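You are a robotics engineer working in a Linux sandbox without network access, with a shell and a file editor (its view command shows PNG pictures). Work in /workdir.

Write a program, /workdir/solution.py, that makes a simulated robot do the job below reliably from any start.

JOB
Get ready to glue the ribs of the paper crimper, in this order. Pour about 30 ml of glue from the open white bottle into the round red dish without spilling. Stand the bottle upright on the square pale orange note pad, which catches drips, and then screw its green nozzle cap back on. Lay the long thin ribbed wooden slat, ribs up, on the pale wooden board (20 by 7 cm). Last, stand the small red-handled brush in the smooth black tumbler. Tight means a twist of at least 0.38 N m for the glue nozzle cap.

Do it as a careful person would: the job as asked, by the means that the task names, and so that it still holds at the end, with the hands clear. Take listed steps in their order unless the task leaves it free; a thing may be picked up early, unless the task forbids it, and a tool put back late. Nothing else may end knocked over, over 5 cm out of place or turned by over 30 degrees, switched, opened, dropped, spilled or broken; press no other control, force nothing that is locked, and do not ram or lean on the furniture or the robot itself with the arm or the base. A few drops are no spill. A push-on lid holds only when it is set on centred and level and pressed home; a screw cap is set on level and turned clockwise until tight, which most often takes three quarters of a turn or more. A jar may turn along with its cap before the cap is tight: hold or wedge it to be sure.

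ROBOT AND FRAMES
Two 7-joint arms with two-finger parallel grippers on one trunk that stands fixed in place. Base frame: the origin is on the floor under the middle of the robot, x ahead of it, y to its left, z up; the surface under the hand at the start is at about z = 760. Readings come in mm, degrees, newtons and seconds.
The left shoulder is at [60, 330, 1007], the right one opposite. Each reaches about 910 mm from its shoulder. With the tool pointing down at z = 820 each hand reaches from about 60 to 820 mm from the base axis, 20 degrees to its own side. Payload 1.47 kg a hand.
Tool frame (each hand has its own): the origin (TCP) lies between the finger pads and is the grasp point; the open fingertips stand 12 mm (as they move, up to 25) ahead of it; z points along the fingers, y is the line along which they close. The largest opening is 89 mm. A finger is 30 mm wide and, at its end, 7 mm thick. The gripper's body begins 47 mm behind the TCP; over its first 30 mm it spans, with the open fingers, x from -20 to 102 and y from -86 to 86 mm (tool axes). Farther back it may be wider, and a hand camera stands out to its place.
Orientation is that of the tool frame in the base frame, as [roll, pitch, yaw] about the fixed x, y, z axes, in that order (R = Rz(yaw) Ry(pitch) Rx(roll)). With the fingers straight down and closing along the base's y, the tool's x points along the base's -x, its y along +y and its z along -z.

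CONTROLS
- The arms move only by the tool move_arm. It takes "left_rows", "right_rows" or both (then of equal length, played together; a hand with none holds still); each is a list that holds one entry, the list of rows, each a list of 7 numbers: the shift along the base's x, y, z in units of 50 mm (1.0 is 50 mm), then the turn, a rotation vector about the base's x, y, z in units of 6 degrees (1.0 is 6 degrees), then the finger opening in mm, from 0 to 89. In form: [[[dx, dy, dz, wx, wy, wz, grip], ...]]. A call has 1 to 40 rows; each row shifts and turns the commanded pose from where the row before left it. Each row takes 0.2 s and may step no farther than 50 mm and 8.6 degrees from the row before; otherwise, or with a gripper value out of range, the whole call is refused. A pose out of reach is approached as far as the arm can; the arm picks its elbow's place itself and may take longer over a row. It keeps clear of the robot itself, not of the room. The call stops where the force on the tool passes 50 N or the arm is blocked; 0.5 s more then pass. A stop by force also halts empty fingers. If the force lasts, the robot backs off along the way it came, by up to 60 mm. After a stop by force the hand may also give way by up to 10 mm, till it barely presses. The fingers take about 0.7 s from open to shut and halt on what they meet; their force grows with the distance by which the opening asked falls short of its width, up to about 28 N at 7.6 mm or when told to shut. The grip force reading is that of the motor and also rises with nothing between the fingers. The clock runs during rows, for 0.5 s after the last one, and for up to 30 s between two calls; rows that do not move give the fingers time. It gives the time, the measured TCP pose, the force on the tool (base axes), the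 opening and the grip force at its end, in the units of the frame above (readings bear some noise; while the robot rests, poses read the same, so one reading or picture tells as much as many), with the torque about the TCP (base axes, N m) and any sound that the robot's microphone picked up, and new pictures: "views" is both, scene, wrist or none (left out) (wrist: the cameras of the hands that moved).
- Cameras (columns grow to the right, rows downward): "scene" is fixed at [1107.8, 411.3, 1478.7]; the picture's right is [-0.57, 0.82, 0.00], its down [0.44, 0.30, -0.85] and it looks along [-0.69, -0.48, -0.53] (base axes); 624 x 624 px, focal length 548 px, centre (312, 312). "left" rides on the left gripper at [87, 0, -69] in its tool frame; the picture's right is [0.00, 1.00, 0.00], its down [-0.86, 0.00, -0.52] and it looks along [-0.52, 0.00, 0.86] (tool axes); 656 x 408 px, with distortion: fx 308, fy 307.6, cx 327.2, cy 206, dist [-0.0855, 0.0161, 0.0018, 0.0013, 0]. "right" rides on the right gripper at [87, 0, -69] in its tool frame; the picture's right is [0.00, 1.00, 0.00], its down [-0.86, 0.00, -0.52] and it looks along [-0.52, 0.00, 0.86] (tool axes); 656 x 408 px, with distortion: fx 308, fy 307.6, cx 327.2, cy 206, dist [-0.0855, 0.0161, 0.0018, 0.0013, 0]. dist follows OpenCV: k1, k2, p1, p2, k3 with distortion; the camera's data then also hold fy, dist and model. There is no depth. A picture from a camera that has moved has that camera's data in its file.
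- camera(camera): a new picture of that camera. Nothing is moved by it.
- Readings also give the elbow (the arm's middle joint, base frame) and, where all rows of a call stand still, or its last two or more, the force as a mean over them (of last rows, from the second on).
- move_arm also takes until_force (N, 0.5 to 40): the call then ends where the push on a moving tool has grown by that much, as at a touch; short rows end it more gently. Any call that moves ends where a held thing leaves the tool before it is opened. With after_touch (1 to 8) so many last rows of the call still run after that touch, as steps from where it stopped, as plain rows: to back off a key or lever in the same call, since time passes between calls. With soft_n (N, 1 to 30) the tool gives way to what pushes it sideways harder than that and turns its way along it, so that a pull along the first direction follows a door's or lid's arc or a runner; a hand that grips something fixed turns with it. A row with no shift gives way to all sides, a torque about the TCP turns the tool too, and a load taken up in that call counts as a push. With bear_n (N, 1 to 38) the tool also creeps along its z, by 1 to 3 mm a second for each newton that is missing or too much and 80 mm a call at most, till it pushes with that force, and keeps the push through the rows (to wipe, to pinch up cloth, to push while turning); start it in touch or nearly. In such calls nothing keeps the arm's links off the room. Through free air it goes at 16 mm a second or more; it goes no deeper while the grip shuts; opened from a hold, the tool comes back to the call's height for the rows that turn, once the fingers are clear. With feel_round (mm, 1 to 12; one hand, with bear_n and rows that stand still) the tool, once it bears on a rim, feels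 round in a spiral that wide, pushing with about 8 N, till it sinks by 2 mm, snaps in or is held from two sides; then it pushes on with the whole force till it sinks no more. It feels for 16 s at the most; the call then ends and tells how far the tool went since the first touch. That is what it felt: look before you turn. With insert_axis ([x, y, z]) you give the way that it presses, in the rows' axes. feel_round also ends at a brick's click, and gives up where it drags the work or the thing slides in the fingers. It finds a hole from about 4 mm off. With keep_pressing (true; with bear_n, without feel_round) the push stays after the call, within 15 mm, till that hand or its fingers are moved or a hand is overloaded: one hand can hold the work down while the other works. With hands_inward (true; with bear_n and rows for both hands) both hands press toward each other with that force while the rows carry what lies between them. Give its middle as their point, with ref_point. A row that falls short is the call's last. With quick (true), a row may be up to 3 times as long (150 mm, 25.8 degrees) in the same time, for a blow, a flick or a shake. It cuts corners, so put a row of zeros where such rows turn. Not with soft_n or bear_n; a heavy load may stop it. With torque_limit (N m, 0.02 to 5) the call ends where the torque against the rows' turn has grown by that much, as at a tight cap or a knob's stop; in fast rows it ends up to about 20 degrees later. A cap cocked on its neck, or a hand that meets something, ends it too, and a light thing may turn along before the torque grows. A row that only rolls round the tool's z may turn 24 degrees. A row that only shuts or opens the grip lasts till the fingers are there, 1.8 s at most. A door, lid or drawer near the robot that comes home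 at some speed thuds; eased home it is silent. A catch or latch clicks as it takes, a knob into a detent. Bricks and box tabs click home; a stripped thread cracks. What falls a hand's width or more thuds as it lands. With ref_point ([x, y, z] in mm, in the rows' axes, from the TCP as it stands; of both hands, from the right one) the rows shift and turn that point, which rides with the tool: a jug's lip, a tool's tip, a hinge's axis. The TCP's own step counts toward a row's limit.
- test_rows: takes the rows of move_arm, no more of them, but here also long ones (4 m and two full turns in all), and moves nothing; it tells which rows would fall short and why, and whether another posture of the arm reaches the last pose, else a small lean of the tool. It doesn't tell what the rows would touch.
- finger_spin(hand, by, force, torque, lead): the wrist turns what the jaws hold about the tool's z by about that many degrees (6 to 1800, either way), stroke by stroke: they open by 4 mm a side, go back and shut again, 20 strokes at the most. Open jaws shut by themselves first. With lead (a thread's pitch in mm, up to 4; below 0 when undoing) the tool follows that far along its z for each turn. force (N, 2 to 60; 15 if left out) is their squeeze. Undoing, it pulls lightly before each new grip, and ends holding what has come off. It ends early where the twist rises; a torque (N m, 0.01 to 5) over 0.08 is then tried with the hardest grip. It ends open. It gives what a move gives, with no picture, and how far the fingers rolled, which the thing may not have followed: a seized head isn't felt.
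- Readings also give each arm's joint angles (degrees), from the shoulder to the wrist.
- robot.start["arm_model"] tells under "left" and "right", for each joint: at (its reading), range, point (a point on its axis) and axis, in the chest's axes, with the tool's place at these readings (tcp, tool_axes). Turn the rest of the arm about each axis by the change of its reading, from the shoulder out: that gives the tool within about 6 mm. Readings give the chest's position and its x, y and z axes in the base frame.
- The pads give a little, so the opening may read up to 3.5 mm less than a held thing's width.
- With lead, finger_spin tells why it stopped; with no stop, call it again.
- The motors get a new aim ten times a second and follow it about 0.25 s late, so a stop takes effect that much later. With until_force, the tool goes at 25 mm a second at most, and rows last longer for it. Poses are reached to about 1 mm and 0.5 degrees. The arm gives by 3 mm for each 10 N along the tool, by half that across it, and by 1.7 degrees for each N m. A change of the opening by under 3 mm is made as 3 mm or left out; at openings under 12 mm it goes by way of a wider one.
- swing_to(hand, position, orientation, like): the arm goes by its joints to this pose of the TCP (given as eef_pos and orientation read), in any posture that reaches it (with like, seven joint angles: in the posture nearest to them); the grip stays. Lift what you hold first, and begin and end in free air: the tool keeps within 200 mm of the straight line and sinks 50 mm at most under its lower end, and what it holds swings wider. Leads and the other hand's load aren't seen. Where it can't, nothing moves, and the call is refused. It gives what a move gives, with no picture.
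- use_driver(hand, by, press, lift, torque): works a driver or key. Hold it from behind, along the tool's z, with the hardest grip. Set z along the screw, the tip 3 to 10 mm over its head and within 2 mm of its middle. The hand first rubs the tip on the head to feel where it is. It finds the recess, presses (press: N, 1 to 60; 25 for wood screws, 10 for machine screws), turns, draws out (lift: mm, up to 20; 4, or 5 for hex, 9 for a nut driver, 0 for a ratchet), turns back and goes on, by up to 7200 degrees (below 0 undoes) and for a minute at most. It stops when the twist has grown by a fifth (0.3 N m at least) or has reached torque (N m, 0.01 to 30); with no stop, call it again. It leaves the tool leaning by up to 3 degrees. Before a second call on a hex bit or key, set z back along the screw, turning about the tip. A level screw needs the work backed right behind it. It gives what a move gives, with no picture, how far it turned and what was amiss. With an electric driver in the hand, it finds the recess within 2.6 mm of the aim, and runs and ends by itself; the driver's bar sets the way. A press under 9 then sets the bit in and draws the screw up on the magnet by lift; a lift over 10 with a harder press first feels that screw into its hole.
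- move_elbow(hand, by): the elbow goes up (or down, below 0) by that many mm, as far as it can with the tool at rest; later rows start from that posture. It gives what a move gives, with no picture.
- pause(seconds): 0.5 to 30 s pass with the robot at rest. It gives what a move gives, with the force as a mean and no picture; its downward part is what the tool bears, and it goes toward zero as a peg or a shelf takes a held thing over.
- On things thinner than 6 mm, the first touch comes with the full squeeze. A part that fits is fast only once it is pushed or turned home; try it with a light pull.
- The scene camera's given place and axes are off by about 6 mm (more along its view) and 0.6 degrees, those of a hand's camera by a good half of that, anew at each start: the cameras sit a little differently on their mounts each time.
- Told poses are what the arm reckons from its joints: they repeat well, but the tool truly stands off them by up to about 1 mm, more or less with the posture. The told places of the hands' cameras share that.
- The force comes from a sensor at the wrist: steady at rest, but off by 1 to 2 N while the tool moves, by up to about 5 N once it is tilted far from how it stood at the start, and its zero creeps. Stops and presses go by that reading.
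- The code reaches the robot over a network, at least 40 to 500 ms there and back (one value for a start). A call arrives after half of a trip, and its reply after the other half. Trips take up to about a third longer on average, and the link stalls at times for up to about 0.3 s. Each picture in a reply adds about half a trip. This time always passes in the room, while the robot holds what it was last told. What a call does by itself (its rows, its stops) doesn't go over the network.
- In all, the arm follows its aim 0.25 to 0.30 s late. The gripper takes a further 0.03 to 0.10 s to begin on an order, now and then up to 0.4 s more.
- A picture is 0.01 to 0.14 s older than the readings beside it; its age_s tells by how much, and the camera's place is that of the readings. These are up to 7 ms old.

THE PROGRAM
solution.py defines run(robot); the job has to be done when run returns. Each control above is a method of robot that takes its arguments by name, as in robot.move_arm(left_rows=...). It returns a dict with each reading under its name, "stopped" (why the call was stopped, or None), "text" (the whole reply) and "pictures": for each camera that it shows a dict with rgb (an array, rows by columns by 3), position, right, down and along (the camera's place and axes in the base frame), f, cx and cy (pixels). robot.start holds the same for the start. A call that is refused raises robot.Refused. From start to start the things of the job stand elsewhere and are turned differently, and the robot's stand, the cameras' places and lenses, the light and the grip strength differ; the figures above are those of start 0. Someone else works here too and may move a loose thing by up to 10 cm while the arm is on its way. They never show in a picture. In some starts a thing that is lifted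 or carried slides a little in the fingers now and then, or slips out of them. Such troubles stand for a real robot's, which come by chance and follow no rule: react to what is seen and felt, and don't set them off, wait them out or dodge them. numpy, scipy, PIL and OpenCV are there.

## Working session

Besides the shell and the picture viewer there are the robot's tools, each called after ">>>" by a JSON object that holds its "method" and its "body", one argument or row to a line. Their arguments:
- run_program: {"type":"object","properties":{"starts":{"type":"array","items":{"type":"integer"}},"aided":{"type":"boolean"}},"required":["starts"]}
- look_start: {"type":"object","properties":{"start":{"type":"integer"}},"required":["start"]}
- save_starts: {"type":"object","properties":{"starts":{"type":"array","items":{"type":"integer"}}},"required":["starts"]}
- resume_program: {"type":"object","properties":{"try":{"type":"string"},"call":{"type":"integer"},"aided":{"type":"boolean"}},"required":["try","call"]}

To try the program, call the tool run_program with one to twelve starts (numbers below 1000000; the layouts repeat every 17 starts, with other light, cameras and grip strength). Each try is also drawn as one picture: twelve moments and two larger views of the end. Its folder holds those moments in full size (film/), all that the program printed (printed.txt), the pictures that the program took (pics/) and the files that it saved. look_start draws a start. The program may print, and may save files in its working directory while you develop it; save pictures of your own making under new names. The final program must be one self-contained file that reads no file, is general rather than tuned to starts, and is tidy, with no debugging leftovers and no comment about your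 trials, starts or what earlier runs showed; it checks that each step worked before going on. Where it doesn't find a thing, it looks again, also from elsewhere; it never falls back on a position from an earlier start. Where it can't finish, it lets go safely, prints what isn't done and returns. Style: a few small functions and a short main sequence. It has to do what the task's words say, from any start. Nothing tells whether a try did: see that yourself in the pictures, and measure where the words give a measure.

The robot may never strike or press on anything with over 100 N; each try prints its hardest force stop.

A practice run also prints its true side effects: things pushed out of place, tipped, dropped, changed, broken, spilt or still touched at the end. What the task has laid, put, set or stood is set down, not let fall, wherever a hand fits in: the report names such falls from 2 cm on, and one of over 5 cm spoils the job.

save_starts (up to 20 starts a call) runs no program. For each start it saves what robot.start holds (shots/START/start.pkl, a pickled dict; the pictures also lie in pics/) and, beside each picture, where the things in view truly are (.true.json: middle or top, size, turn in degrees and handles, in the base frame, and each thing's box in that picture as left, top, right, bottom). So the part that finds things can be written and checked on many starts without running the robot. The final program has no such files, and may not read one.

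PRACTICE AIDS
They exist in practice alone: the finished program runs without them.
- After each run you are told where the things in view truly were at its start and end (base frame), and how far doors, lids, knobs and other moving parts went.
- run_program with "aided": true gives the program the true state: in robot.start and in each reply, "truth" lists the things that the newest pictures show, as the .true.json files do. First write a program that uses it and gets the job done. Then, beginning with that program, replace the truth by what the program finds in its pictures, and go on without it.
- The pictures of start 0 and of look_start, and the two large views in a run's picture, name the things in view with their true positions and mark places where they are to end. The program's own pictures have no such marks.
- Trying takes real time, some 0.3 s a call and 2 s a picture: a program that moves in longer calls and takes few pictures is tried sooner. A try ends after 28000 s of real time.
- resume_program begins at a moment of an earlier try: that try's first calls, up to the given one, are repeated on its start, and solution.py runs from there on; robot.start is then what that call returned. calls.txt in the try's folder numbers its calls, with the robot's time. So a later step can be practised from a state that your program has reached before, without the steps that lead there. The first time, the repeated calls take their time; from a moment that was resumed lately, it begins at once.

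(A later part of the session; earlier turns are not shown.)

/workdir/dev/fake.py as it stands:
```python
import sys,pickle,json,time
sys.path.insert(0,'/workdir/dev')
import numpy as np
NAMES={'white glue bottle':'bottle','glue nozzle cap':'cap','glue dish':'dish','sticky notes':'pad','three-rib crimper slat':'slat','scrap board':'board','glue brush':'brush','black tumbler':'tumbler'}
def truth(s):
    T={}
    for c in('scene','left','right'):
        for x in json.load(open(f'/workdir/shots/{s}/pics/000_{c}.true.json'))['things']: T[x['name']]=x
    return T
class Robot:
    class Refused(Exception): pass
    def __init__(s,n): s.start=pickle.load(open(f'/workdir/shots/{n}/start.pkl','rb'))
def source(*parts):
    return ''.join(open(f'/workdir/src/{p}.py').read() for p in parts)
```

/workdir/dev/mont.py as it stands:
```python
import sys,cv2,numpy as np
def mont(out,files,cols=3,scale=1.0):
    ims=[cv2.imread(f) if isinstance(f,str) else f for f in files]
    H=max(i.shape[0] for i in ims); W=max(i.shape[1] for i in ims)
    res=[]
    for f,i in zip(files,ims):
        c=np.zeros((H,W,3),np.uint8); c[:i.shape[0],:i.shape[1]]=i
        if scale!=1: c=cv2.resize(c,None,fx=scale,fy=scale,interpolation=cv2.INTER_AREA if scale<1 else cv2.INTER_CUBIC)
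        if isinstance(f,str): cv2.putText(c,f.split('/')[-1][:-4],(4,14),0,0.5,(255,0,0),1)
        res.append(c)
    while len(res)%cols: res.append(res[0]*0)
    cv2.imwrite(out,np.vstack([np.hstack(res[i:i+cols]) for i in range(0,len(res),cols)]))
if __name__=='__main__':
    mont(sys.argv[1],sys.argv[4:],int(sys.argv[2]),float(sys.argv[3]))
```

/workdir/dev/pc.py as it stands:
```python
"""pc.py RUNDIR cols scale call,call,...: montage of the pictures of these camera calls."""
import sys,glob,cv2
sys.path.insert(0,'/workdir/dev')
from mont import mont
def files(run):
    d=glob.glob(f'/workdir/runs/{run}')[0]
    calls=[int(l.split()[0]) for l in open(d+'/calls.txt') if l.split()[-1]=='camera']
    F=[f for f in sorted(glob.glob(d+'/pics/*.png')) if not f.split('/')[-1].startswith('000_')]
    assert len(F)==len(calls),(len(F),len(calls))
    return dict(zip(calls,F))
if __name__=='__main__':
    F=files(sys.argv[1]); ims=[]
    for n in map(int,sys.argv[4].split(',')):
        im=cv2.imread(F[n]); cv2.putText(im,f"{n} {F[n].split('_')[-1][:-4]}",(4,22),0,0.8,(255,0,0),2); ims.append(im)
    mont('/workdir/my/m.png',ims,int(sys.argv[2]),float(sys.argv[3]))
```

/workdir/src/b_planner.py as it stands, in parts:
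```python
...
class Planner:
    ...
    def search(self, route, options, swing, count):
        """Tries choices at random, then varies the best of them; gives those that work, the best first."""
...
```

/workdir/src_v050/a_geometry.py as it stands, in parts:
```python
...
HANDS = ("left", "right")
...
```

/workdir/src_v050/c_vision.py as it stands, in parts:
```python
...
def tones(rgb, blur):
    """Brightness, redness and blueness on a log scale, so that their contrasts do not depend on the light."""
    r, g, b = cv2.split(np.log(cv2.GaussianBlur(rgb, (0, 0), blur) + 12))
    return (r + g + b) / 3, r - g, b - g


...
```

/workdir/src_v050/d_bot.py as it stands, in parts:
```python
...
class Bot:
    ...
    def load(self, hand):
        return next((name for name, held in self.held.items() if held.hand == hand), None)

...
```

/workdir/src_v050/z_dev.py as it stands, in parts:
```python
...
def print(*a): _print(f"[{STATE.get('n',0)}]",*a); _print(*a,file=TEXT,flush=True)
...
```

>>> {"method": "run_program", "body": {
  "starts": [516,521,522,523]
}}

```text
start 516: the program ran to its end; ended at 703 s after 363 calls; force stops 0; side effects: none; picture: runs/050_start516/film.png
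truly, at the start (base frame, mm): white glue bottle middle [367.0, 136.0, 823.0], turned 113.0 degrees; glue dish middle [401.0, 401.0, 783.0], turned -158.0 degrees; sticky notes middle [257.0, -21.0, 765.0], turned -27.0 degrees; three-rib crimper slat middle [668.0, -90.0, 762.0], turned 84.0 degrees; scrap board middle [526.0, -296.0, 766.0], turned 118.0 degrees; glue brush middle [345.0, -223.0, 765.0], turned -119.0 degrees; black tumbler middle [556.0, 125.0, 823.0], turned 1.0 degrees; glue nozzle cap middle [410.0, 0.0, 783.0], turned 90.0 degrees; stapler arm middle [535.0, 322.0, 801.0], turned to -0.0 degrees (shut 0.0, open 9.0); stapler middle [535.0, 320.0, 776.0], turned 98.0 degrees
truly, at the end (base frame, mm): white glue bottle middle [252.0, -25.0, 833.0], turned 48.0 degrees; glue dish middle [401.0, 401.0, 783.0], turned -158.0 degrees; sticky notes middle [257.0, -21.0, 765.0], turned -27.0 degrees; three-rib crimper slat middle [525.0, -295.0, 774.0], turned 118.0 degrees; scrap board middle [526.0, -296.0, 766.0], turned 118.0 degrees; glue brush middle [545.0, 136.0, 847.0], turned 125.0 degrees; black tumbler middle [556.0, 125.0, 823.0], turned 1.0 degrees; glue stick cap middle [430.0, 530.0, 842.0], turned 90.0 degrees; glue stick middle [430.0, 530.0, 804.0], turned 90.0 degrees; bone folder middle [340.0, 580.0, 763.0], turned 90.0 degrees; finished prop bag middle [500.0, -550.0, 783.0]; yardstick middle [270.0, 700.0, 761.0], turned 90.0 degrees; stapler arm middle [535.0, 322.0, 801.0], turned to -0.0 degrees (shut 0.0, open 9.0); spring clamp arm middle [382.0, 749.0, 773.0], turned to -0.0 degrees (shut 0.0, open 36.0); stapler middle [535.0, 320.0, 776.0], turned 98.0 degrees; spring clamp middle [412.0, 745.0, 773.0], turned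 90.0 degrees
truly, parts that move: stapler arm turns from 0 (shut) to 9 (open) degrees: -0 at the start, -0 to -0 on the way, -0 at the end; binder clip handle turns from 0 (shut) to 42 (open) degrees: -0 at the start, -0 to -0 on the way, -0 at the end; binder clip handle turns from 0 (shut) to 42 (open) degrees: -0 at the start, -0 to -0 on the way, -0 at the end; spring clamp arm turns from 0 (shut) to 36 (open) degrees: -0 at the start, -0 to -0 on the way, -0 at the end; binder clip handle turns from 0 (shut) to 42 (open) degrees: -0 at the start, -0 to -0 on the way, -0 at the end; left glasses arm turns from 0 (shut) to 72 (open) degrees: 0 at the start, 0 to 0 on the way, 0 at the end
Beginning again: the brush is not where it was.
Done, with about 31 ml of glue in the dish.

start 521: the program ran to its end; ended at 582 s after 329 calls; force stops 0; side effects: none; picture: runs/050_start521/film.png
truly, at the start (base frame, mm): white glue bottle middle [756.0, -6.0, 823.0], turned 85.0 degrees; glue dish middle [428.0, 214.0, 783.0], turned -169.0 degrees; sticky notes middle [407.0, -134.0, 765.0], turned -56.0 degrees; three-rib crimper slat middle [672.0, -131.0, 762.0], turned -99.0 degrees; scrap board middle [546.0, -136.0, 766.0], turned 105.0 degrees; glue brush middle [423.0, -313.0, 765.0], turned 164.0 degrees; black tumbler middle [775.0, 176.0, 823.0], turned 111.0 degrees; glue nozzle cap middle [460.0, -50.0, 783.0], turned 90.0 degrees; stapler arm middle [585.0, 272.0, 801.0], turned to -0.0 degrees (shut 0.0, open 9.0)
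truly, at the end (base frame, mm): white glue bottle middle [409.0, -127.0, 833.0], turned 92.0 degrees; glue dish middle [428.0, 214.0, 783.0], turned -169.0 degrees; sticky notes middle [408.0, -134.0, 765.0], turned -56.0 degrees; three-rib crimper slat middle [546.0, -136.0, 774.0], turned -75.0 degrees; scrap board middle [546.0, -136.0, 766.0], turned 105.0 degrees; glue brush middle [768.0, 172.0, 842.0], turned -129.0 degrees; black tumbler middle [775.0, 176.0, 823.0], turned 111.0 degrees; glue stick cap middle [480.0, 480.0, 842.0], turned 90.0 degrees; glue stick middle [480.0, 480.0, 804.0], turned 90.0 degrees; bone folder middle [390.0, 530.0, 763.0], turned 90.0 degrees; yardstick middle [320.0, 650.0, 761.0], turned 90.0 degrees; spring clamp arm middle [432.0, 699.0, 773.0], turned to -0.0 degrees (shut 0.0, open 36.0); finished prop bag middle [550.0, -600.0, 783.0]; spring clamp middle [463.0, 695.0, 773.0], turned 90.0 degrees; glue nozzle cap middle [409.0, -127.0, 907.0], turned -172.0 degrees
truly, parts that move: stapler arm turns from 0 (shut) to 9 (open) degrees: -0 at the start, -0 to -0 on the way, -0 at the end; binder clip handle turns from 0 (shut) to 42 (open) degrees: -0 at the start, -0 to -0 on the way, -0 at the end; binder clip handle turns from 0 (shut) to 42 (open) degrees: -0 at the start, -0 to -0 on the way, -0 at the end; binder clip handle turns from 0 (shut) to 42 (open) degrees: -0 at the start, -0 to -0 on the way, -0 at the end; spring clamp arm turns from 0 (shut) to 36 (open) degrees: -0 at the start, -0 to -0 on the way, -0 at the end; left glasses arm turns from 0 (shut) to 72 (open) degrees: 0 at the start, 0 to 0 on the way, 0 at the end
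Done, with about 31 ml of glue in the dish.

start 522: the program ran to its end; ended at 1314 s after 583 calls; force stops 2, the hardest at 50 N; side effects: glue bottle tipped; spilled 22 ml or g; something was spilt; picture: runs/050_start522/film.png
truly, at the start (base frame, mm): white glue bottle middle [522.0, -167.0, 823.0], turned -150.0 degrees; glue dish middle [411.0, 86.0, 783.0], turned 173.0 degrees; sticky notes middle [265.0, 144.0, 765.0], turned -94.0 degrees; three-rib crimper slat middle [634.0, -108.0, 762.0], turned -88.0 degrees; scrap board middle [542.0, -325.0, 766.0], turned -77.0 degrees; glue brush middle [334.0, -158.0, 765.0], turned -79.0 degrees; black tumbler middle [566.0, 114.0, 823.0], turned -65.0 degrees; glue nozzle cap middle [410.0, -50.0, 783.0], turned 90.0 degrees; stapler arm middle [535.0, 272.0, 801.0], turned to -0.0 degrees (shut 0.0, open 9.0); stapler middle [535.0, 270.0, 776.0], turned 98.0 degrees
truly, at the end (base frame, mm): white glue bottle middle [500.0, -208.0, 780.0], turned -63.0 degrees; glue dish middle [413.0, 84.0, 783.0], turned 172.0 degrees; sticky notes middle [265.0, 144.0, 765.0], turned -94.0 degrees; three-rib crimper slat middle [634.0, -108.0, 762.0], turned -88.0 degrees; scrap board middle [544.0, -328.0, 766.0], turned -76.0 degrees; glue brush middle [334.0, -158.0, 765.0], turned -79.0 degrees; black tumbler middle [566.0, 114.0, 823.0], turned -65.0 degrees; glue stick cap middle [430.0, 480.0, 842.0], turned 90.0 degrees; glue stick middle [430.0, 480.0, 804.0], turned 90.0 degrees; bone folder middle [340.0, 530.0, 763.0], turned 90.0 degrees; finished prop bag middle [500.0, -600.0, 783.0]; yardstick middle [270.0, 650.0, 761.0], turned 90.0 degrees; spring clamp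 arm middle [382.0, 699.0, 773.0], turned to -0.0 degrees (shut 0.0, open 36.0); spring clamp middle [413.0, 695.0, 773.0], turned 90.0 degrees; stapler arm middle [535.0, 272.0, 801.0], turned to -0.0 degrees (shut 0.0, open 9.0); stapler middle [535.0, 270.0, 776.0], turned 98.0 degrees
truly, parts that move: stapler arm turns from 0 (shut) to 9 (open) degrees: -0 at the start, -0 to -0 on the way, -0 at the end; binder clip handle turns from 0 (shut) to 42 (open) degrees: -0 at the start, -0 to -0 on the way, -0 at the end; binder clip handle turns from 0 (shut) to 42 (open) degrees: -0 at the start, -0 to -0 on the way, -0 at the end; left glasses arm turns from 0 (shut) to 72 (open) degrees: 0 at the start, 0 to 0 on the way, 0 at the end; spring clamp arm turns from 0 (shut) to 36 (open) degrees: -0 at the start, -0 to -0 on the way, -0 at the end; binder clip handle turns from 0 (shut) to 42 (open) degrees: -0 at the start, -0 to -0 on the way, -0 at the end
Beginning again: the left hand did not arrive stopped in row 5 (left hand): the held thing left the tool; the commanded pose is now the measured one.
Beginning again: the bottle does not show in the fingers.
Putting the bottle back: the left hand did not arrive stopped in row 6 (left hand): the force on the tool passed its limit at 50 N (the readings are from after the stop); the commanded pose is now the measured one.
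Beginning again: the left hand did not arrive stopped in row 2 (left hand): the force on the tool passed its limit at 50 N (the readings are from after the stop); the commanded pose is now the measured one.
Beginning again: the bottle was not found.
Beginning again: the bottle was not found.
Beginning again: the bottle was not found.
Beginning again: the bottle was not found.
Beginning again: the bottle was not found.
Beginning again: the bottle is not where it was.
Beginning again: the bottle was not found.
Beginning again: the bottle was not found.
Beginning again: the bottle was not found.
Beginning again: the bottle was not found.
Beginning again: the bottle was not found.
Beginning again: the bottle was not found.
Beginning again: the bottle was not found.
Beginning again: the bottle was not found.
Beginning again: the bottle was not found.
Beginning again: the bottle is not where it was.
Beginning again: the bottle was not found.
Not done: pour the glue into the dish; stand the bottle on the pad; screw the cap on tight; lay the slat on the board; stand the brush in the tumbler

start 523: the program ran to its end; ended at 1459 s after 722 calls; force stops 0; side effects: none; picture: runs/050_start523/film.png
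truly, at the start (base frame, mm): white glue bottle middle [304.0, -15.0, 823.0], turned 128.0 degrees; glue dish middle [416.0, 204.0, 783.0], turned 39.0 degrees; sticky notes middle [400.0, 50.0, 765.0], turned 90.0 degrees; three-rib crimper slat middle [668.0, -140.0, 762.0], turned 84.0 degrees; scrap board middle [541.0, -76.0, 766.0], turned -119.0 degrees; glue brush middle [403.0, -375.0, 765.0], turned -25.0 degrees; black tumbler middle [709.0, 72.0, 823.0], turned -21.0 degrees; stapler arm middle [535.0, 272.0, 801.0], turned to -0.0 degrees (shut 0.0, open 9.0); glue nozzle cap middle [410.0, -50.0, 783.0], turned 90.0 degrees; stapler middle [535.0, 270.0, 776.0], turned 98.0 degrees; glue stick cap middle [430.0, 480.0, 842.0], turned 90.0 degrees
truly, at the end (base frame, mm): white glue bottle middle [403.0, 57.0, 833.0], turned 131.0 degrees; glue dish middle [416.0, 204.0, 783.0], turned 39.0 degrees; sticky notes middle [401.0, 50.0, 765.0], turned 90.0 degrees; three-rib crimper slat middle [668.0, -140.0, 762.0], turned 84.0 degrees; scrap board middle [541.0, -76.0, 766.0], turned -119.0 degrees; glue brush middle [403.0, -375.0, 765.0], turned -25.0 degrees; black tumbler middle [709.0, 72.0, 823.0], turned -21.0 degrees; glue stick cap middle [430.0, 480.0, 842.0], turned 90.0 degrees; glue stick middle [430.0, 480.0, 804.0], turned 90.0 degrees; bone folder middle [340.0, 530.0, 763.0], turned 90.0 degrees; finished prop bag middle [500.0, -600.0, 783.0]; yardstick middle [270.0, 650.0, 761.0], turned 90.0 degrees; spring clamp arm middle [382.0, 699.0, 773.0], turned to -0.0 degrees (shut 0.0, open 36.0); spring clamp middle [413.0, 695.0, 773.0], turned 90.0 degrees; stapler arm middle [535.0, 272.0, 801.0], turned to -0.0 degrees (shut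 0.0, open 9.0); stapler middle [535.0, 270.0, 776.0], turned 98.0 degrees
truly, parts that move: stapler arm turns from 0 (shut) to 9 (open) degrees: -0 at the start, -0 to -0 on the way, -0 at the end; binder clip handle turns from 0 (shut) to 42 (open) degrees: -0 at the start, -0 to -0 on the way, -0 at the end; binder clip handle turns from 0 (shut) to 42 (open) degrees: -0 at the start, -0 to -0 on the way, -0 at the end; left glasses arm turns from 0 (shut) to 72 (open) degrees: 0 at the start, 0 to 0 on the way, 0 at the end; spring clamp arm turns from 0 (shut) to 36 (open) degrees: -0 at the start, -0 to -0 on the way, -0 at the end; binder clip handle turns from 0 (shut) to 42 (open) degrees: -0 at the start, -0 to -0 on the way, -0 at the end
Beginning again: the board was not found.
Beginning again: the board was not found.
Beginning again: the pad was not found.
Beginning again: the pad was not found.
Beginning again: the board was not found.
Beginning again: the upturned slat was not found.
Beginning again: the board was not found.
Beginning again: the pad was not found.
Beginning again: the board was not found.
Beginning again: the upturned slat was not found.
Beginning again: the pad was not found.
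Beginning again: the board was not found.
Beginning again: the pad was not found.
Beginning again: the upturned slat was not found.
Beginning again: the pad was not found.
Beginning again: the upturned slat was not found.
Beginning again: the board was not found.
Beginning again: the upturned slat was not found.
Not done: lay the slat on the board; stand the brush in the tumbler
```

View /workdir/runs/050_start522/film.png

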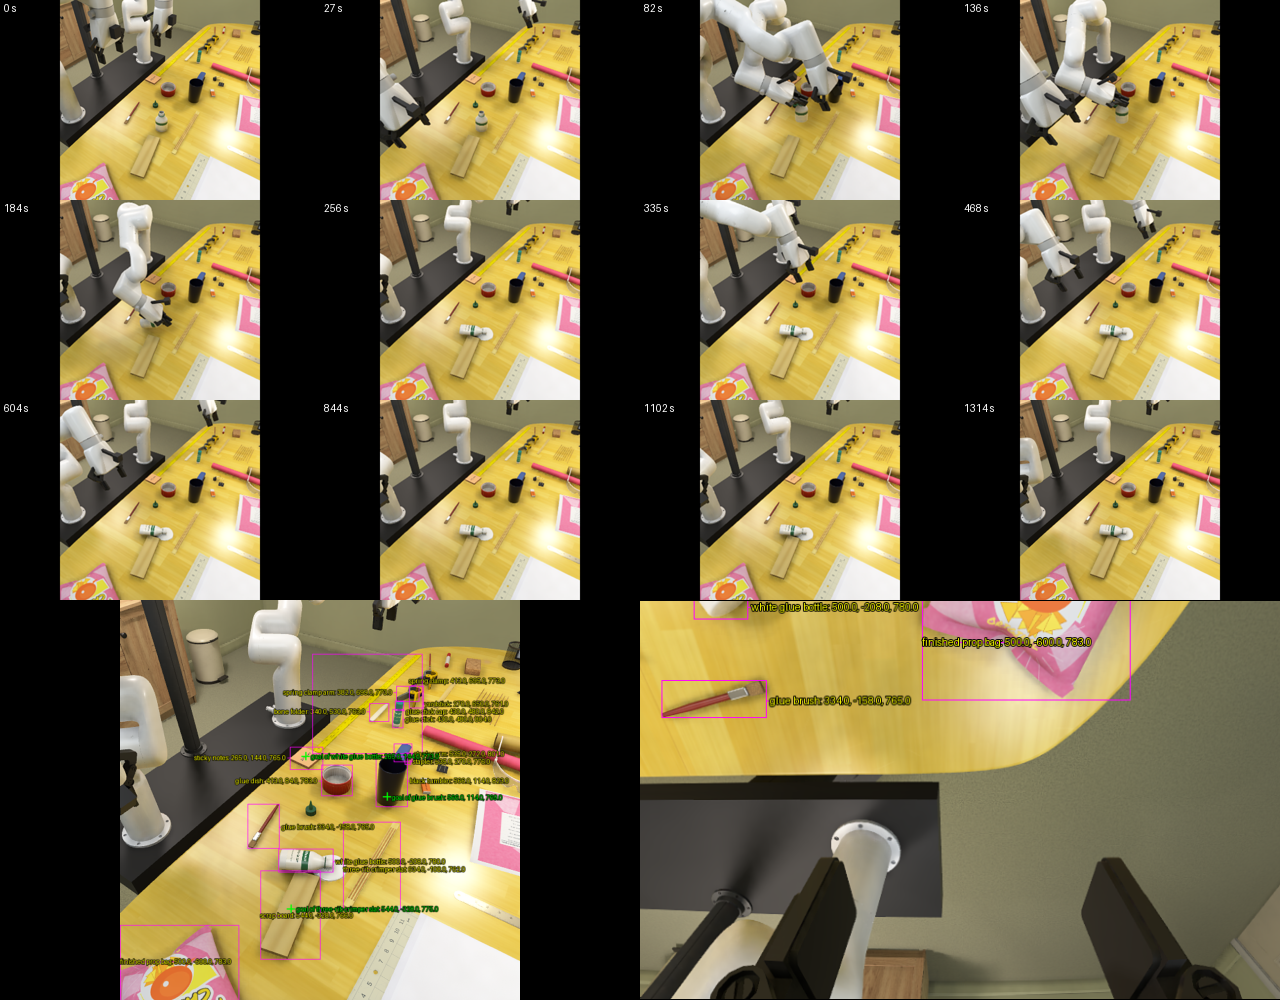

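```bash
cd /workdir; sed -n 20,200p runs/050_start522/calls.txt | awk '{printf "%s:%s:%s ", $1,$2,substr($4,1,4)}'
```

```text
20:26.9:came 21:29.0:swin 22:31.5:swin 23:64.8:swin 24:65.0:came 25:67.3:move 26:67.6:came 27:69.2:move 28:69.4:came 29:70.8:move 30:71.1:came 31:72.6:move 32:74.1:move 33:75.7:move 34:76.6:move 35:77.6:move 36:78.5:move 37:79.8:move 38:82.2:swin 39:82.5:came 40:84.5:swin 41:84.7:came 42:88.6:swin 43:88.8:came 44:90.9:swin 45:112.3:move 46:112.5:came 47:113.8:move 48:114.7:move 49:115.7:move 50:116.7:move 51:118.1:move 52:120.2:move 53:121.2:move 54:122.1:move 55:123.1:move 56:124.6:move 57:129.1:swin 58:129.4:came 59:132.2:swin 60:132.4:came 61:135.9:swin 62:136.1:came 63:138.4:swin 64:156.3:move 65:156.5:came 66:159.9:move 67:162.7:move 68:162.9:came 69:164.6:move 70:165.6:move 71:169.3:paus 72:170.4:move 73:171.5:move 74:174.3:move 75:176.0:move 76:177.0:move 77:177.9:move 78:178.9:move 79:180.3:move 80:184.1:move 81:185.0:move 82:186.0:move 83:187.5:move 84:188.9:move 85:190.5:move 86:192.2:move 87:193.2:move 88:196.2:swin 89:198.6:swin 90:198.8:came 91:201.2:swin 92:201.4:came 93:203.2:swin 94:203.5:came 95:205.3:swin 96:205.6:came 97:207.6:swin 98:207.8:came 99:209.7:swin 100:209.9:came 101:211.4:swin 102:211.7:came 103:213.4:swin 104:213.6:came 105:216.1:swin 106:216.3:came 107:218.9:swin 108:219.2:came 109:222.0:swin 110:224.7:swin 111:255.6:move 112:256.6:move 113:257.6:move 114:258.6:move 115:259.5:move 116:260.5:move 117:263.1:swin 118:263.3:came 119:265.8:swin 120:266.1:came 121:267.8:swin 122:268.1:came 123:269.6:swin 124:269.8:came 125:271.7:swin 126:271.9:came 127:273.8:swin 128:274.1:came 129:275.9:swin 130:276.1:came 131:277.8:swin 132:278.0:came 133:280.8:swin 134:281.0:came 135:283.0:swin 136:283.3:came 137:285.5:swin 138:287.3:swin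 139:318.3:move 140:319.3:move 141:320.3:move 142:322.0:move 143:322.9:move 144:323.9:move 145:326.1:swin 146:326.4:came 147:328.9:swin 148:329.1:came 149:330.8:swin 150:331.1:came 151:333.0:swin 152:333.3:came 153:335.1:swin 154:335.4:came 155:337.4:swin 156:337.7:came 157:339.3:swin 158:339.6:came 159:341.5:swin 160:341.7:came 161:343.6:swin 162:343.8:came 163:345.7:swin 164:345.9:came 165:347.9:swin 166:349.6:swin 167:380.6:move 168:381.6:move 169:382.6:move 170:383.5:move 171:384.5:move 172:385.5:move 173:388.0:swin 174:388.3:came 175:390.6:swin 176:390.9:came 177:392.6:swin 178:393.1:came 179:395.1:swin 180:395.4:came 181:397.1:swin 182:397.3:came 183:399.1:swin 184:399.4:came 185:401.4:swin 186:401.6:came 187:403.4:swin 188:403.6:came 189:405.3:swin 190:405.6:came 191:408.2:swin 192:408.5:came 193:410.2:swin 194:412.0:swin 195:443.8:move 196:444.8:move 197:445.7:move 198:446.7:move 199:447.6:move 200:448.6:move 
```

View /workdir/runs/050_start523/film.png

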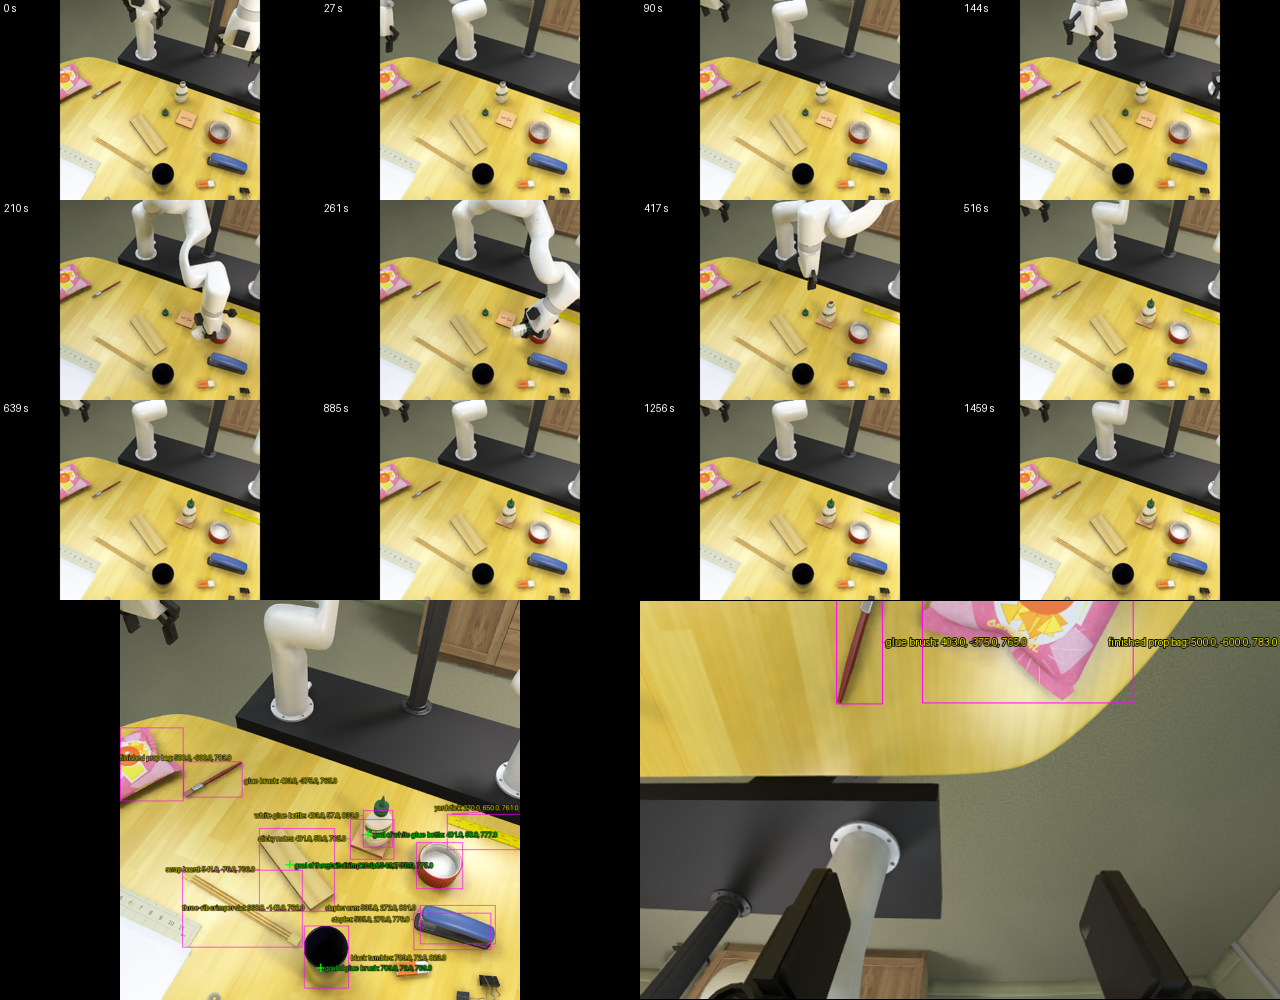

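```bash
cd /workdir && python dev/pc.py 050_start522 3 0.65 28,30,39,41,43,46,58,60,62,65,68,90 && cp my/m.png my/m1.png; python dev/pc.py 050_start523 3 0.65 2,6,10,14,18,4,8,12,16,20
```

```text
(no output)
```

View /workdir/my/m1.png

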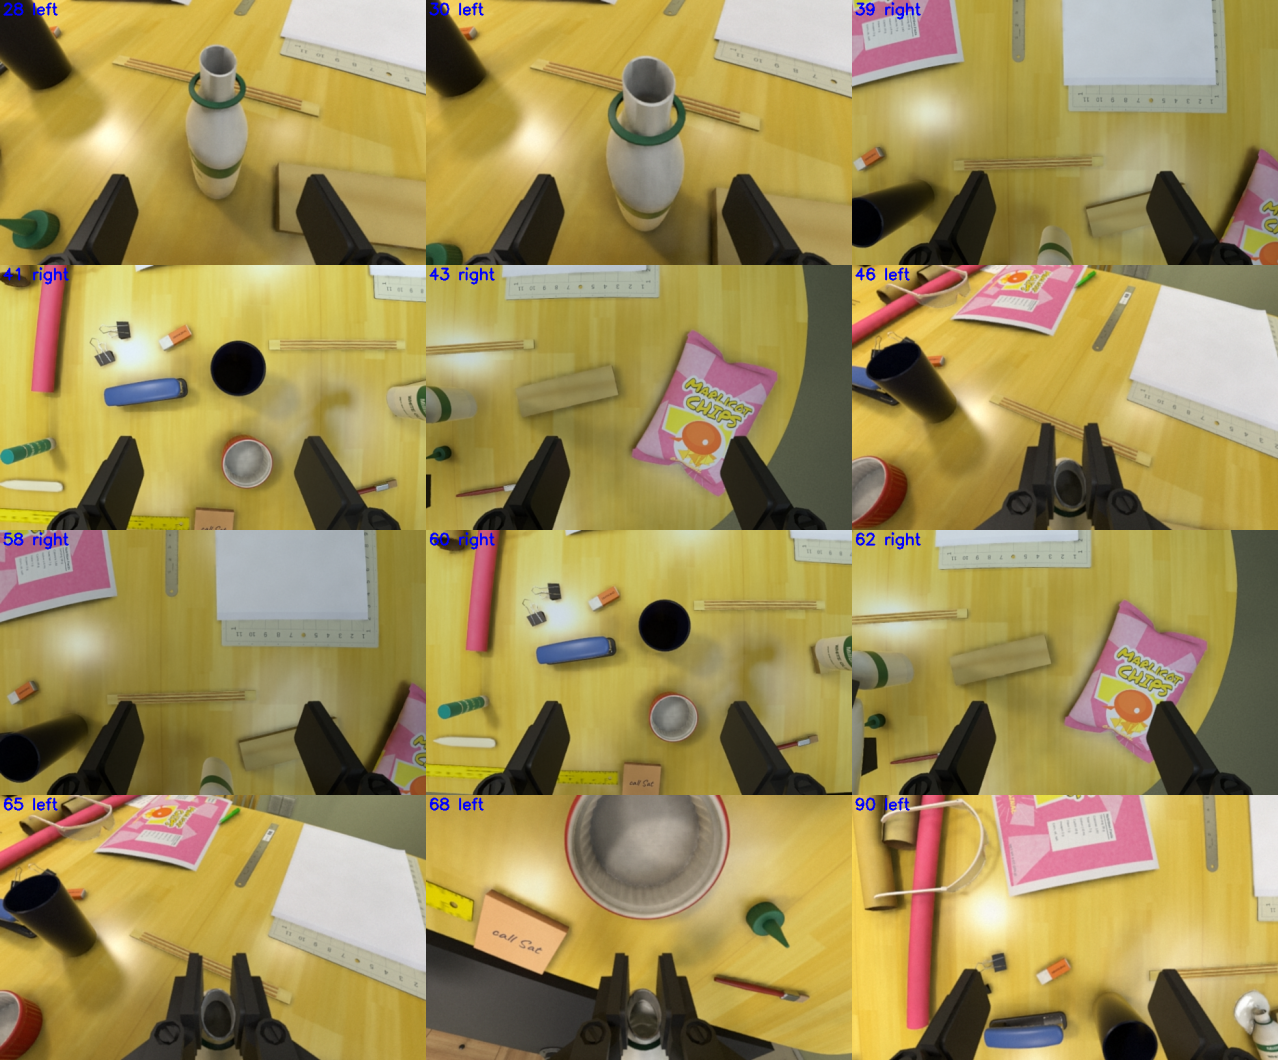

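View /workdir/my/m.png

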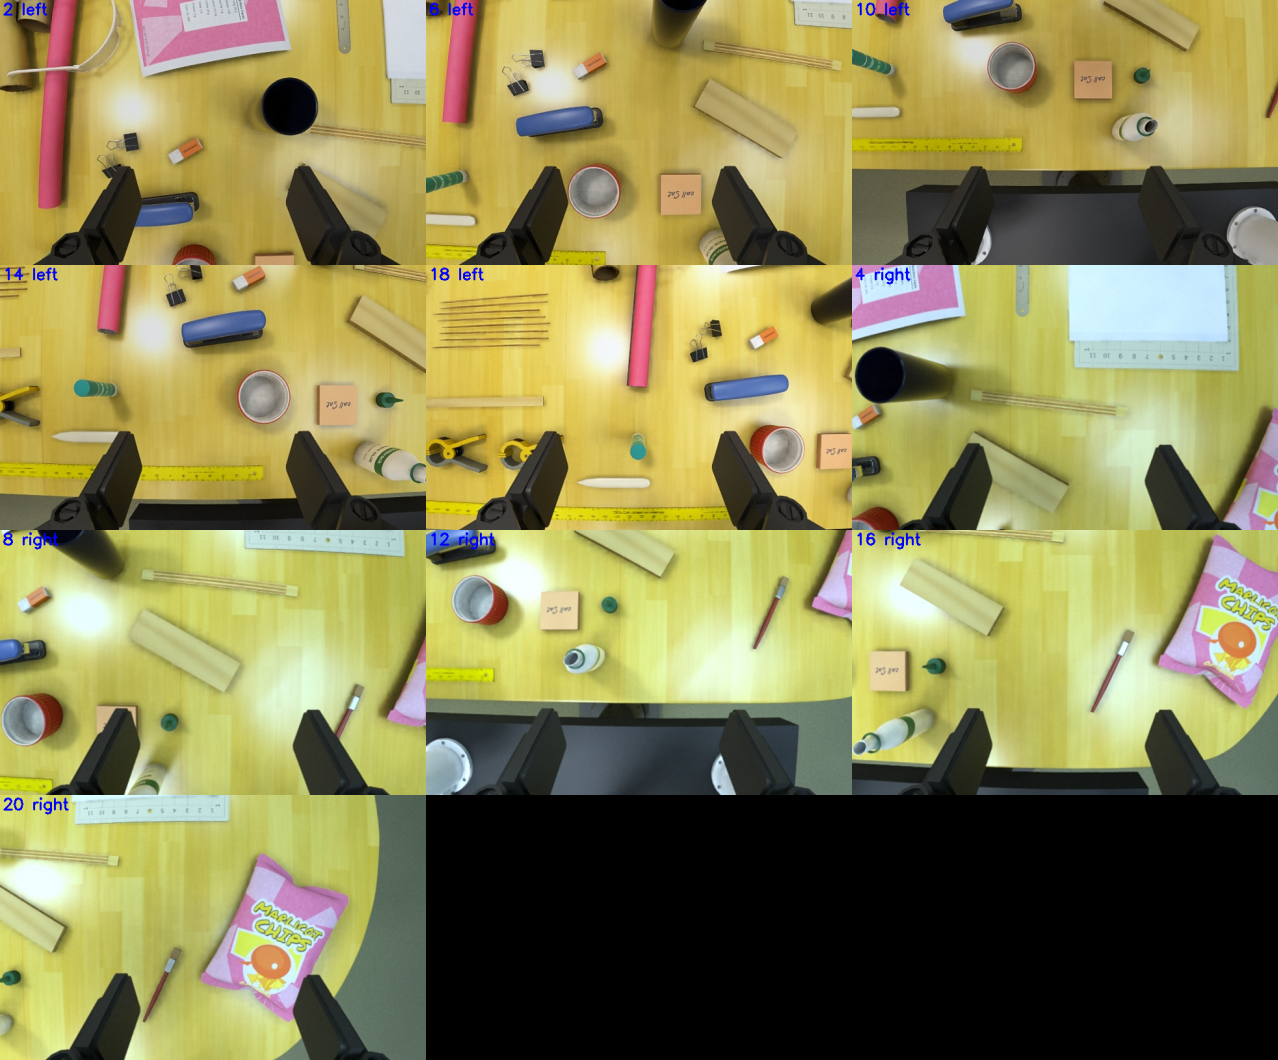

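```bash
cd /workdir && export OMP_NUM_THREADS=1 OPENBLAS_NUM_THREADS=1; cat > dev/k4.py <<'EOF'
import sys; sys.path.insert(0,'/workdir/dev')
from r import *
import os
rows=[]
for d in sorted(glob.glob('/workdir/runs/0[2-5]*_start*')):
    if not os.path.exists(d+'/calls.txt'): continue
    F=[f for f in sorted(glob.glob(d+'/pics/*.png')) if not os.path.basename(f).startswith('000_')][:8]
    if len(F)<8: continue
    s=os.path.basename(d)
    if any(r[0].split('start')[1]==s.split('start')[1] for r in rows): continue
    for hand in HANDS:
        M=[]
        for f in F:
            if hand not in f: continue
            rgb=cv2.imread(f)[:260,:,::-1].astype(np.float32); t=tones(rgb,1)
            M.append([np.median(x) for x in t]+[(rgb.max(2)>250).mean()])
        if M: rows.append((s,hand,np.array(M)))
for s,h,M in sorted(rows,key=lambda r:np.median(r[2][:,1])): print(s,h,np.median(M,0),'ptp',np.ptp(M,axis=0))
EOF
python dev/k4.py > my/a.txt; wc -l my/a.txt; head -22 my/a.txt; echo ...; tail -12 my/a.txt
```

```text
114 my/a.txt
050_start523 right [ 5.19 -0.02 -0.54  0.06] ptp [0.06 0.01 0.16 0.15]
029_start210 right [ 4.97  0.04 -0.63  0.  ] ptp [0.1  0.01 0.13 0.  ]
038_start225 right [ 5.1   0.04 -0.6   0.01] ptp [0.16 0.01 0.15 0.12]
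048_start416 right [ 5.05  0.05 -0.61  0.  ] ptp [0.05 0.   0.04 0.  ]
048_start415 right [ 5.19  0.06 -0.59  0.06] ptp [0.11 0.01 0.07 0.15]
034_start214 right [ 5.18  0.06 -0.6   0.02] ptp [0.16 0.01 0.19 0.22]
038_start225 left [ 5.08  0.06 -0.65  0.  ] ptp [0.21 0.01 0.15 0.02]
046_start314 left [ 5.08  0.07 -0.61  0.03] ptp [0.21 0.01 0.04 0.1 ]
037_start222 right [ 5.09  0.07 -0.64  0.  ] ptp [0.06 0.01 0.16 0.01]
033_start215 left [ 5.3   0.08 -0.64  0.67] ptp [0.1  0.03 0.09 0.38]
050_start522 right [ 5.07  0.08 -0.63  0.  ] ptp [0.09 0.01 0.18 0.  ]
046_start313 right [ 5.05  0.09 -0.59  0.  ] ptp [0.07 0.01 0.08 0.01]
037_start223 right [ 5.24  0.09 -0.62  0.19] ptp [0.16 0.01 0.06 0.5 ]
043_start308 left [ 5.08  0.09 -0.63  0.  ] ptp [0.06 0.01 0.05 0.  ]
040_start232 right [ 5.14  0.1  -0.62  0.06] ptp [0.14 0.01 0.07 0.11]
046_start314 right [ 5.06  0.1  -0.61  0.  ] ptp [0.14 0.01 0.04 0.  ]
046_start313 left [ 5.02  0.1  -0.66  0.  ] ptp [0.22 0.01 0.09 0.01]
043_start311 right [ 5.2   0.1  -0.65  0.16] ptp [0.19 0.03 0.16 0.43]
026_start2 left [ 5.24  0.1  -0.65  0.47] ptp [0.13 0.06 0.05 0.51]
050_start523 left [ 5.03  0.1  -0.64  0.  ] ptp [0.07 0.01 0.16 0.  ]
048_start414 left [ 5.22  0.1  -0.6   0.22] ptp [0.09 0.01 0.15 0.36]
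040_start233 right [ 5.15  0.1  -0.67  0.03] ptp [0.1  0.01 0.19 0.07]
...
048_start417 right [ 5.14  0.17 -0.68  0.07] ptp [0.05 0.01 0.14 0.11]
041_start226 right [ 5.15  0.17 -0.68  0.18] ptp [0.15 0.03 0.17 0.43]
049_start397 left [ 5.11  0.17 -0.68  0.15] ptp [0.1  0.01 0.17 0.17]
049_start391 right [ 5.    0.17 -0.72  0.  ] ptp [0.13 0.01 0.16 0.  ]
047_start319 left [ 5.11  0.17 -0.77  0.14] ptp [0.08 0.01 0.17 0.15]
050_start521 right [ 5.1   0.17 -0.69  0.03] ptp [0.14 0.01 0.08 0.39]
025_start0 left [ 5.1   0.17 -0.72  0.21] ptp [0.31 0.01 0.12 0.51]
029_start210 left [ 5.11  0.18 -0.69  0.05] ptp [0.03 0.01 0.18 0.16]
037_start224 left [ 5.    0.19 -0.76  0.  ] ptp [0.09 0.01 0.04 0.  ]
038_start227 right [ 5.05  0.2  -0.74  0.03] ptp [0.11 0.01 0.16 0.04]
034_start211 right [ 5.03  0.2  -0.67  0.  ] ptp [0.12 0.01 0.08 0.06]
034_start211 left [ 5.11  0.2  -0.73  0.16] ptp [0.13 0.03 0.09 0.51]
```

```bash
cd /workdir && export OMP_NUM_THREADS=1 OPENBLAS_NUM_THREADS=1; cat > dev/k5.py <<'EOF'
import glob,pickle,numpy as np,collections
W=collections.defaultdict(dict)
for p in sorted(glob.glob('/workdir/runs/0[2-5]*/log.pkl')):
    try: L=pickle.load(open(p,'rb'))
    except Exception as e: continue
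    for e in L:
        if not isinstance(e,dict) or 'held' not in e: continue
        for n,(h,g) in e['held'].items():
            if h==e['hand']: W[n].setdefault(p.split('/')[-2],[]).append(e['width'])
for n,d in W.items():
    lo=sorted((min(v),max(v),k) for k,v in d.items()); print(n,len(d),lo[:5],'...',lo[-2:])
EOF
python dev/k5.py; grep -h "regard" runs/0[2-4]*/log.txt | grep moved | python -c "
import sys,re,collections,numpy as np
D=collections.defaultdict(list)
for l in sys.stdin:
    m=re.search(r'regard (\w+) score ([\d.-]+)/\d+ moved (\[.*?\]) (\[.*?\])',l)
    if m: D[m[1]].append([float(m[2])]+eval(m[3])+eval(m[4]))
for k,v in D.items():
    v=np.array(v); print(k,len(v)); print(np.percentile(v,[0,1,10,50,90,99,100],axis=0).round(2))
"; grep -H "left the tool\|slipped" runs/*/log.txt runs/*/printed.txt | cut -c1-260 | grep -v "printed.txt:\[" | head -50
```

```text
bottle 35 [(39.1, 39.1, '033_start212'), (39.1, 39.1, '035_start214'), (39.1, 39.1, '035_start219'), (39.1, 39.1, '037_start221'), (39.2, 39.2, '033_start216')] ... [(44.4, 44.4, '037_start223'), (44.8, 44.8, '039_start223')]
cap 26 [(29.1, 29.1, '033_start208'), (29.1, 29.1, '034_start211'), (29.1, 29.1, '034_start214'), (29.1, 29.1, '039_start229'), (29.1, 29.1, '041_start226')] ... [(29.7, 29.7, '029_start210'), (29.7, 29.7, '040_start233')]
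brush 28 [(13.9, 13.9, '029_start212'), (13.9, 13.9, '034_start214'), (13.9, 13.9, '034_start219'), (13.9, 13.9, '037_start222'), (13.9, 13.9, '037_start224')] ... [(14.1, 14.1, '041_start237'), (14.1, 14.1, '045_start311')]
bottle 180
[[  0.14 -10.5   -1.4   -5.7    0.    -5.     0.  ]
 [  0.23  -7.62  -0.96  -5.5    0.    -4.     0.  ]
 [  0.31  -3.63  -0.4   -2.62   0.    -2.     0.  ]
 [  0.39  -0.1    0.     0.3    0.     0.     0.  ]
 [  0.47   3.61   0.61   3.31   0.     1.     0.  ]
 [  0.55   7.64   1.41   5.36   0.     4.     0.  ]
 [  0.56   9.1    1.9    8.1    0.     5.     0.  ]]
cap 104
[[ 0.33 -1.8  -1.8  -5.4   0.   -2.    0.  ]
 [ 0.33 -1.69 -1.39 -4.99  0.   -1.97  0.  ]
 [ 0.42 -0.6  -0.7  -0.87  0.   -1.    0.  ]
 [ 0.5   0.   -0.05  0.    0.    0.   -0.  ]
 [ 0.54  0.87  0.7   1.5   0.    1.    0.  ]
 [ 0.55  1.99  1.2   3.08  0.    3.    0.  ]
 [ 0.55  2.2   1.3   3.2   0.    4.    0.  ]]
brush 76
[[  0.2   -6.1   -0.7  -10.5    0.   -11.     0.  ]
 [  0.22  -5.05  -0.7   -7.65   0.   -10.25   0.  ]
 [  0.29  -2.85  -0.4   -5.55   0.    -2.5    0.  ]
 [  0.37   0.4    0.1   -1.7    0.     0.     0.  ]
 [  0.53   2.85   0.7    2.25   0.     1.     0.  ]
 [  0.61   6.18   1.1    5.52   0.     2.75   0.  ]
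 [  0.63   7.6    1.1    6.5    0.     5.     0.  ]]
runs/013_start105/log.txt:[168 t= 260.9] unload/put_back/move right [726.2, -296.2, 841.7] [-180.0, 0.0, 30.3] F [0.0, -0.1, 0.6] T [0.02, 0.0, 0.0] w 0.0 the held thing left the tool; th heard: thud
runs/013_start107/log.txt:[125 t= 230.8] survey/park/go_to/swing/begin right [337.3, -482.7, 1097.4] [179.7, -3.1, 0.4] F [0.5, -1.8, -0.5] T [0.2, 0.08, 0.02] w 88.8 the held thing left the tool; th heard: thud
runs/013_start107/log.txt:Beginning again: the slat has slipped out.
runs/013_start108/log.txt:[ 25 t=  54.4] stand_bottle/take/move left [367.5, 137.1, 923.7] [-179.9, -59.9, -80.4] F [0.0, 0.3, 0.4] T [0.01, 0.01, -0.02] w 0.0 the held thing left the tool; th
runs/017_start204/log.txt:[222 t= 337.8] REFUSED lay_slat/move/play the slat slipped out of the fingers
runs/017_start204/log.txt:Beginning again: the slat slipped out of the fingers.
runs/017_start205/log.txt:[358 t= 500.8] REFUSED stand_brush/move/play the brush slipped out of the fingers
runs/017_start205/log.txt:Beginning again: the brush slipped out of the fingers.
runs/020_start0/log.txt:[  5 t=  71.3] play right [707.6, -339.4, 956.9] [180.0, 0.0, 76.2] F [0.1, -0.4, 0.1] T [0.07, 0.0, 0.0] w 0.0 the held thing left the tool; th heard: thud
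runs/021_start3/log.txt:[ 10 t= 161.8] play right [505.0, -247.0, 970.0] [179.9, -9.9, -90.3] F [0.6, 0.4, 0.0] T [-0.06, 0.06, -0.02] w 0.0 the held thing left the tool; th
runs/022_start0/log.txt:[ 12 t= 100.9] play right [450.1, -59.7, 989.7] [-179.8, -0.2, 86.7] F [0.1, 0.0, 0.3] T [0.0, 0.01, -0.02] w 0.0 the held thing left the tool; th heard: thud
runs/023_start0/log.txt:[ 26 t= 105.5] play right [707.6, -312.2, 844.3] [-179.9, -0.3, 87.1] F [0.0, 0.0, 0.5] T [0.01, 0.01, 0.0] w 0.0 the held thing left the tool; th heard: thud
runs/023_start0/log.txt:24 41.7 [19.7, 19.7, 19.7, 19.7, 19.7, 19.7, 19.7, 19.7, 19.7, 19.7, 19.7, 19.7, 19.7, 19.7, 19.7, 19.7, 19.7, 19.7, 19.7, 19.7, 19.7, 19.7, 19.7, 19.7, 0.0] stopped in row 3 (right hand): the held thing left the tool; the commanded pos
runs/027_start6/log.txt:[ 66 t= 138.5] REFUSED lay_slat/move/play the slat slipped out of the fingers
runs/027_start6/log.txt:Beginning again: the slat slipped out of the fingers.
runs/027_start9/log.txt:[ 32 t=  72.6] REFUSED turn_slat_over/move/play the upturned slat slipped out of the fingers
runs/027_start9/log.txt:Beginning again: the upturned slat slipped out of the fingers.
runs/029_start208/log.txt:[267 t= 373.3] REFUSED screw_cap/swing/begin the cap slipped out of the fingers
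runs/034_start209/log.txt:[ 29 t=  75.4] REFUSED pour_glue/take/move/play the bottle slipped out of the fingers
runs/034_start209/log.txt:Beginning again: the bottle slipped out of the fingers.
runs/034_start211/log.txt:[232 t= 364.4] REFUSED lay_slat/set_down/take/move/play the slat slipped out of the fingers
runs/034_start211/log.txt:Beginning again: the slat slipped out of the fingers.
runs/034_start219/log.txt:[241 t= 403.9] REFUSED lay_slat/set_down/move/play the slat slipped out of the fingers
runs/034_start219/log.txt:Beginning again: the slat slipped out of the fingers.
runs/036_start211/log.txt:[ 29 t=  65.1] REFUSED take/move/play the bottle slipped out of the fingers
runs/036_start211/log.txt:the bottle slipped out of the fingers
runs/037_start224/log.txt:[262 t= 520.3] REFUSED stand_brush/take/move/play the brush slipped out of the fingers
runs/037_start224/log.txt:Beginning again: the brush slipped out of the fingers.
runs/040_start234/log.txt:[260 t= 522.8] REFUSED lay_slat/set_down/move/play the slat slipped out of the fingers
runs/040_start234/log.txt:Beginning again: the slat slipped out of the fingers.
runs/041_start235/log.txt:[280 t= 489.6] REFUSED stand_brush/take/move/play the brush slipped out of the fingers
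runs/041_start235/log.txt:Beginning again: the brush slipped out of the fingers.
runs/046_start315/log.txt:[ 96 t= 222.6] lay_slat/turn_slat_over/play left [449.7, 129.6, 1012.5] [-90.2, -54.8, -179.7] F [0.0, -0.4, -0.2] T [-0.01, 0.0, -0.08] w 34.3 the held thing left the tool; th heard: thud
runs/047_start315/log.txt:[ 33 t=  79.2] REFUSED turn_slat_over/move/play the upturned slat slipped out of the fingers
runs/047_start315/log.txt:Beginning again: the upturned slat slipped out of the fingers.
runs/047_start315/log.txt:[ 73 t= 170.7] REFUSED lay_slat/set_down/move/play the slat slipped out of the fingers
runs/047_start315/log.txt:Beginning again: the slat slipped out of the fingers.
runs/042_start307/printed.txt:Beginning again: the slat slipped out of the fingers.
runs/042_start307/printed.txt:Beginning again: the slat slipped out of the fingers.
runs/042_start316/printed.txt:Beginning again: the bottle slipped out of the fingers.
runs/042_start316/printed.txt:Beginning again: the slat slipped out of the fingers.
runs/043_start308/printed.txt:Beginning again: the slat slipped out of the fingers.
runs/043_start311/printed.txt:Beginning again: the slat slipped out of the fingers.
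runs/050_start522/printed.txt:Beginning again: the left hand did not arrive stopped in row 5 (left hand): the held thing left the tool; the commanded pose is now the measured one.
```

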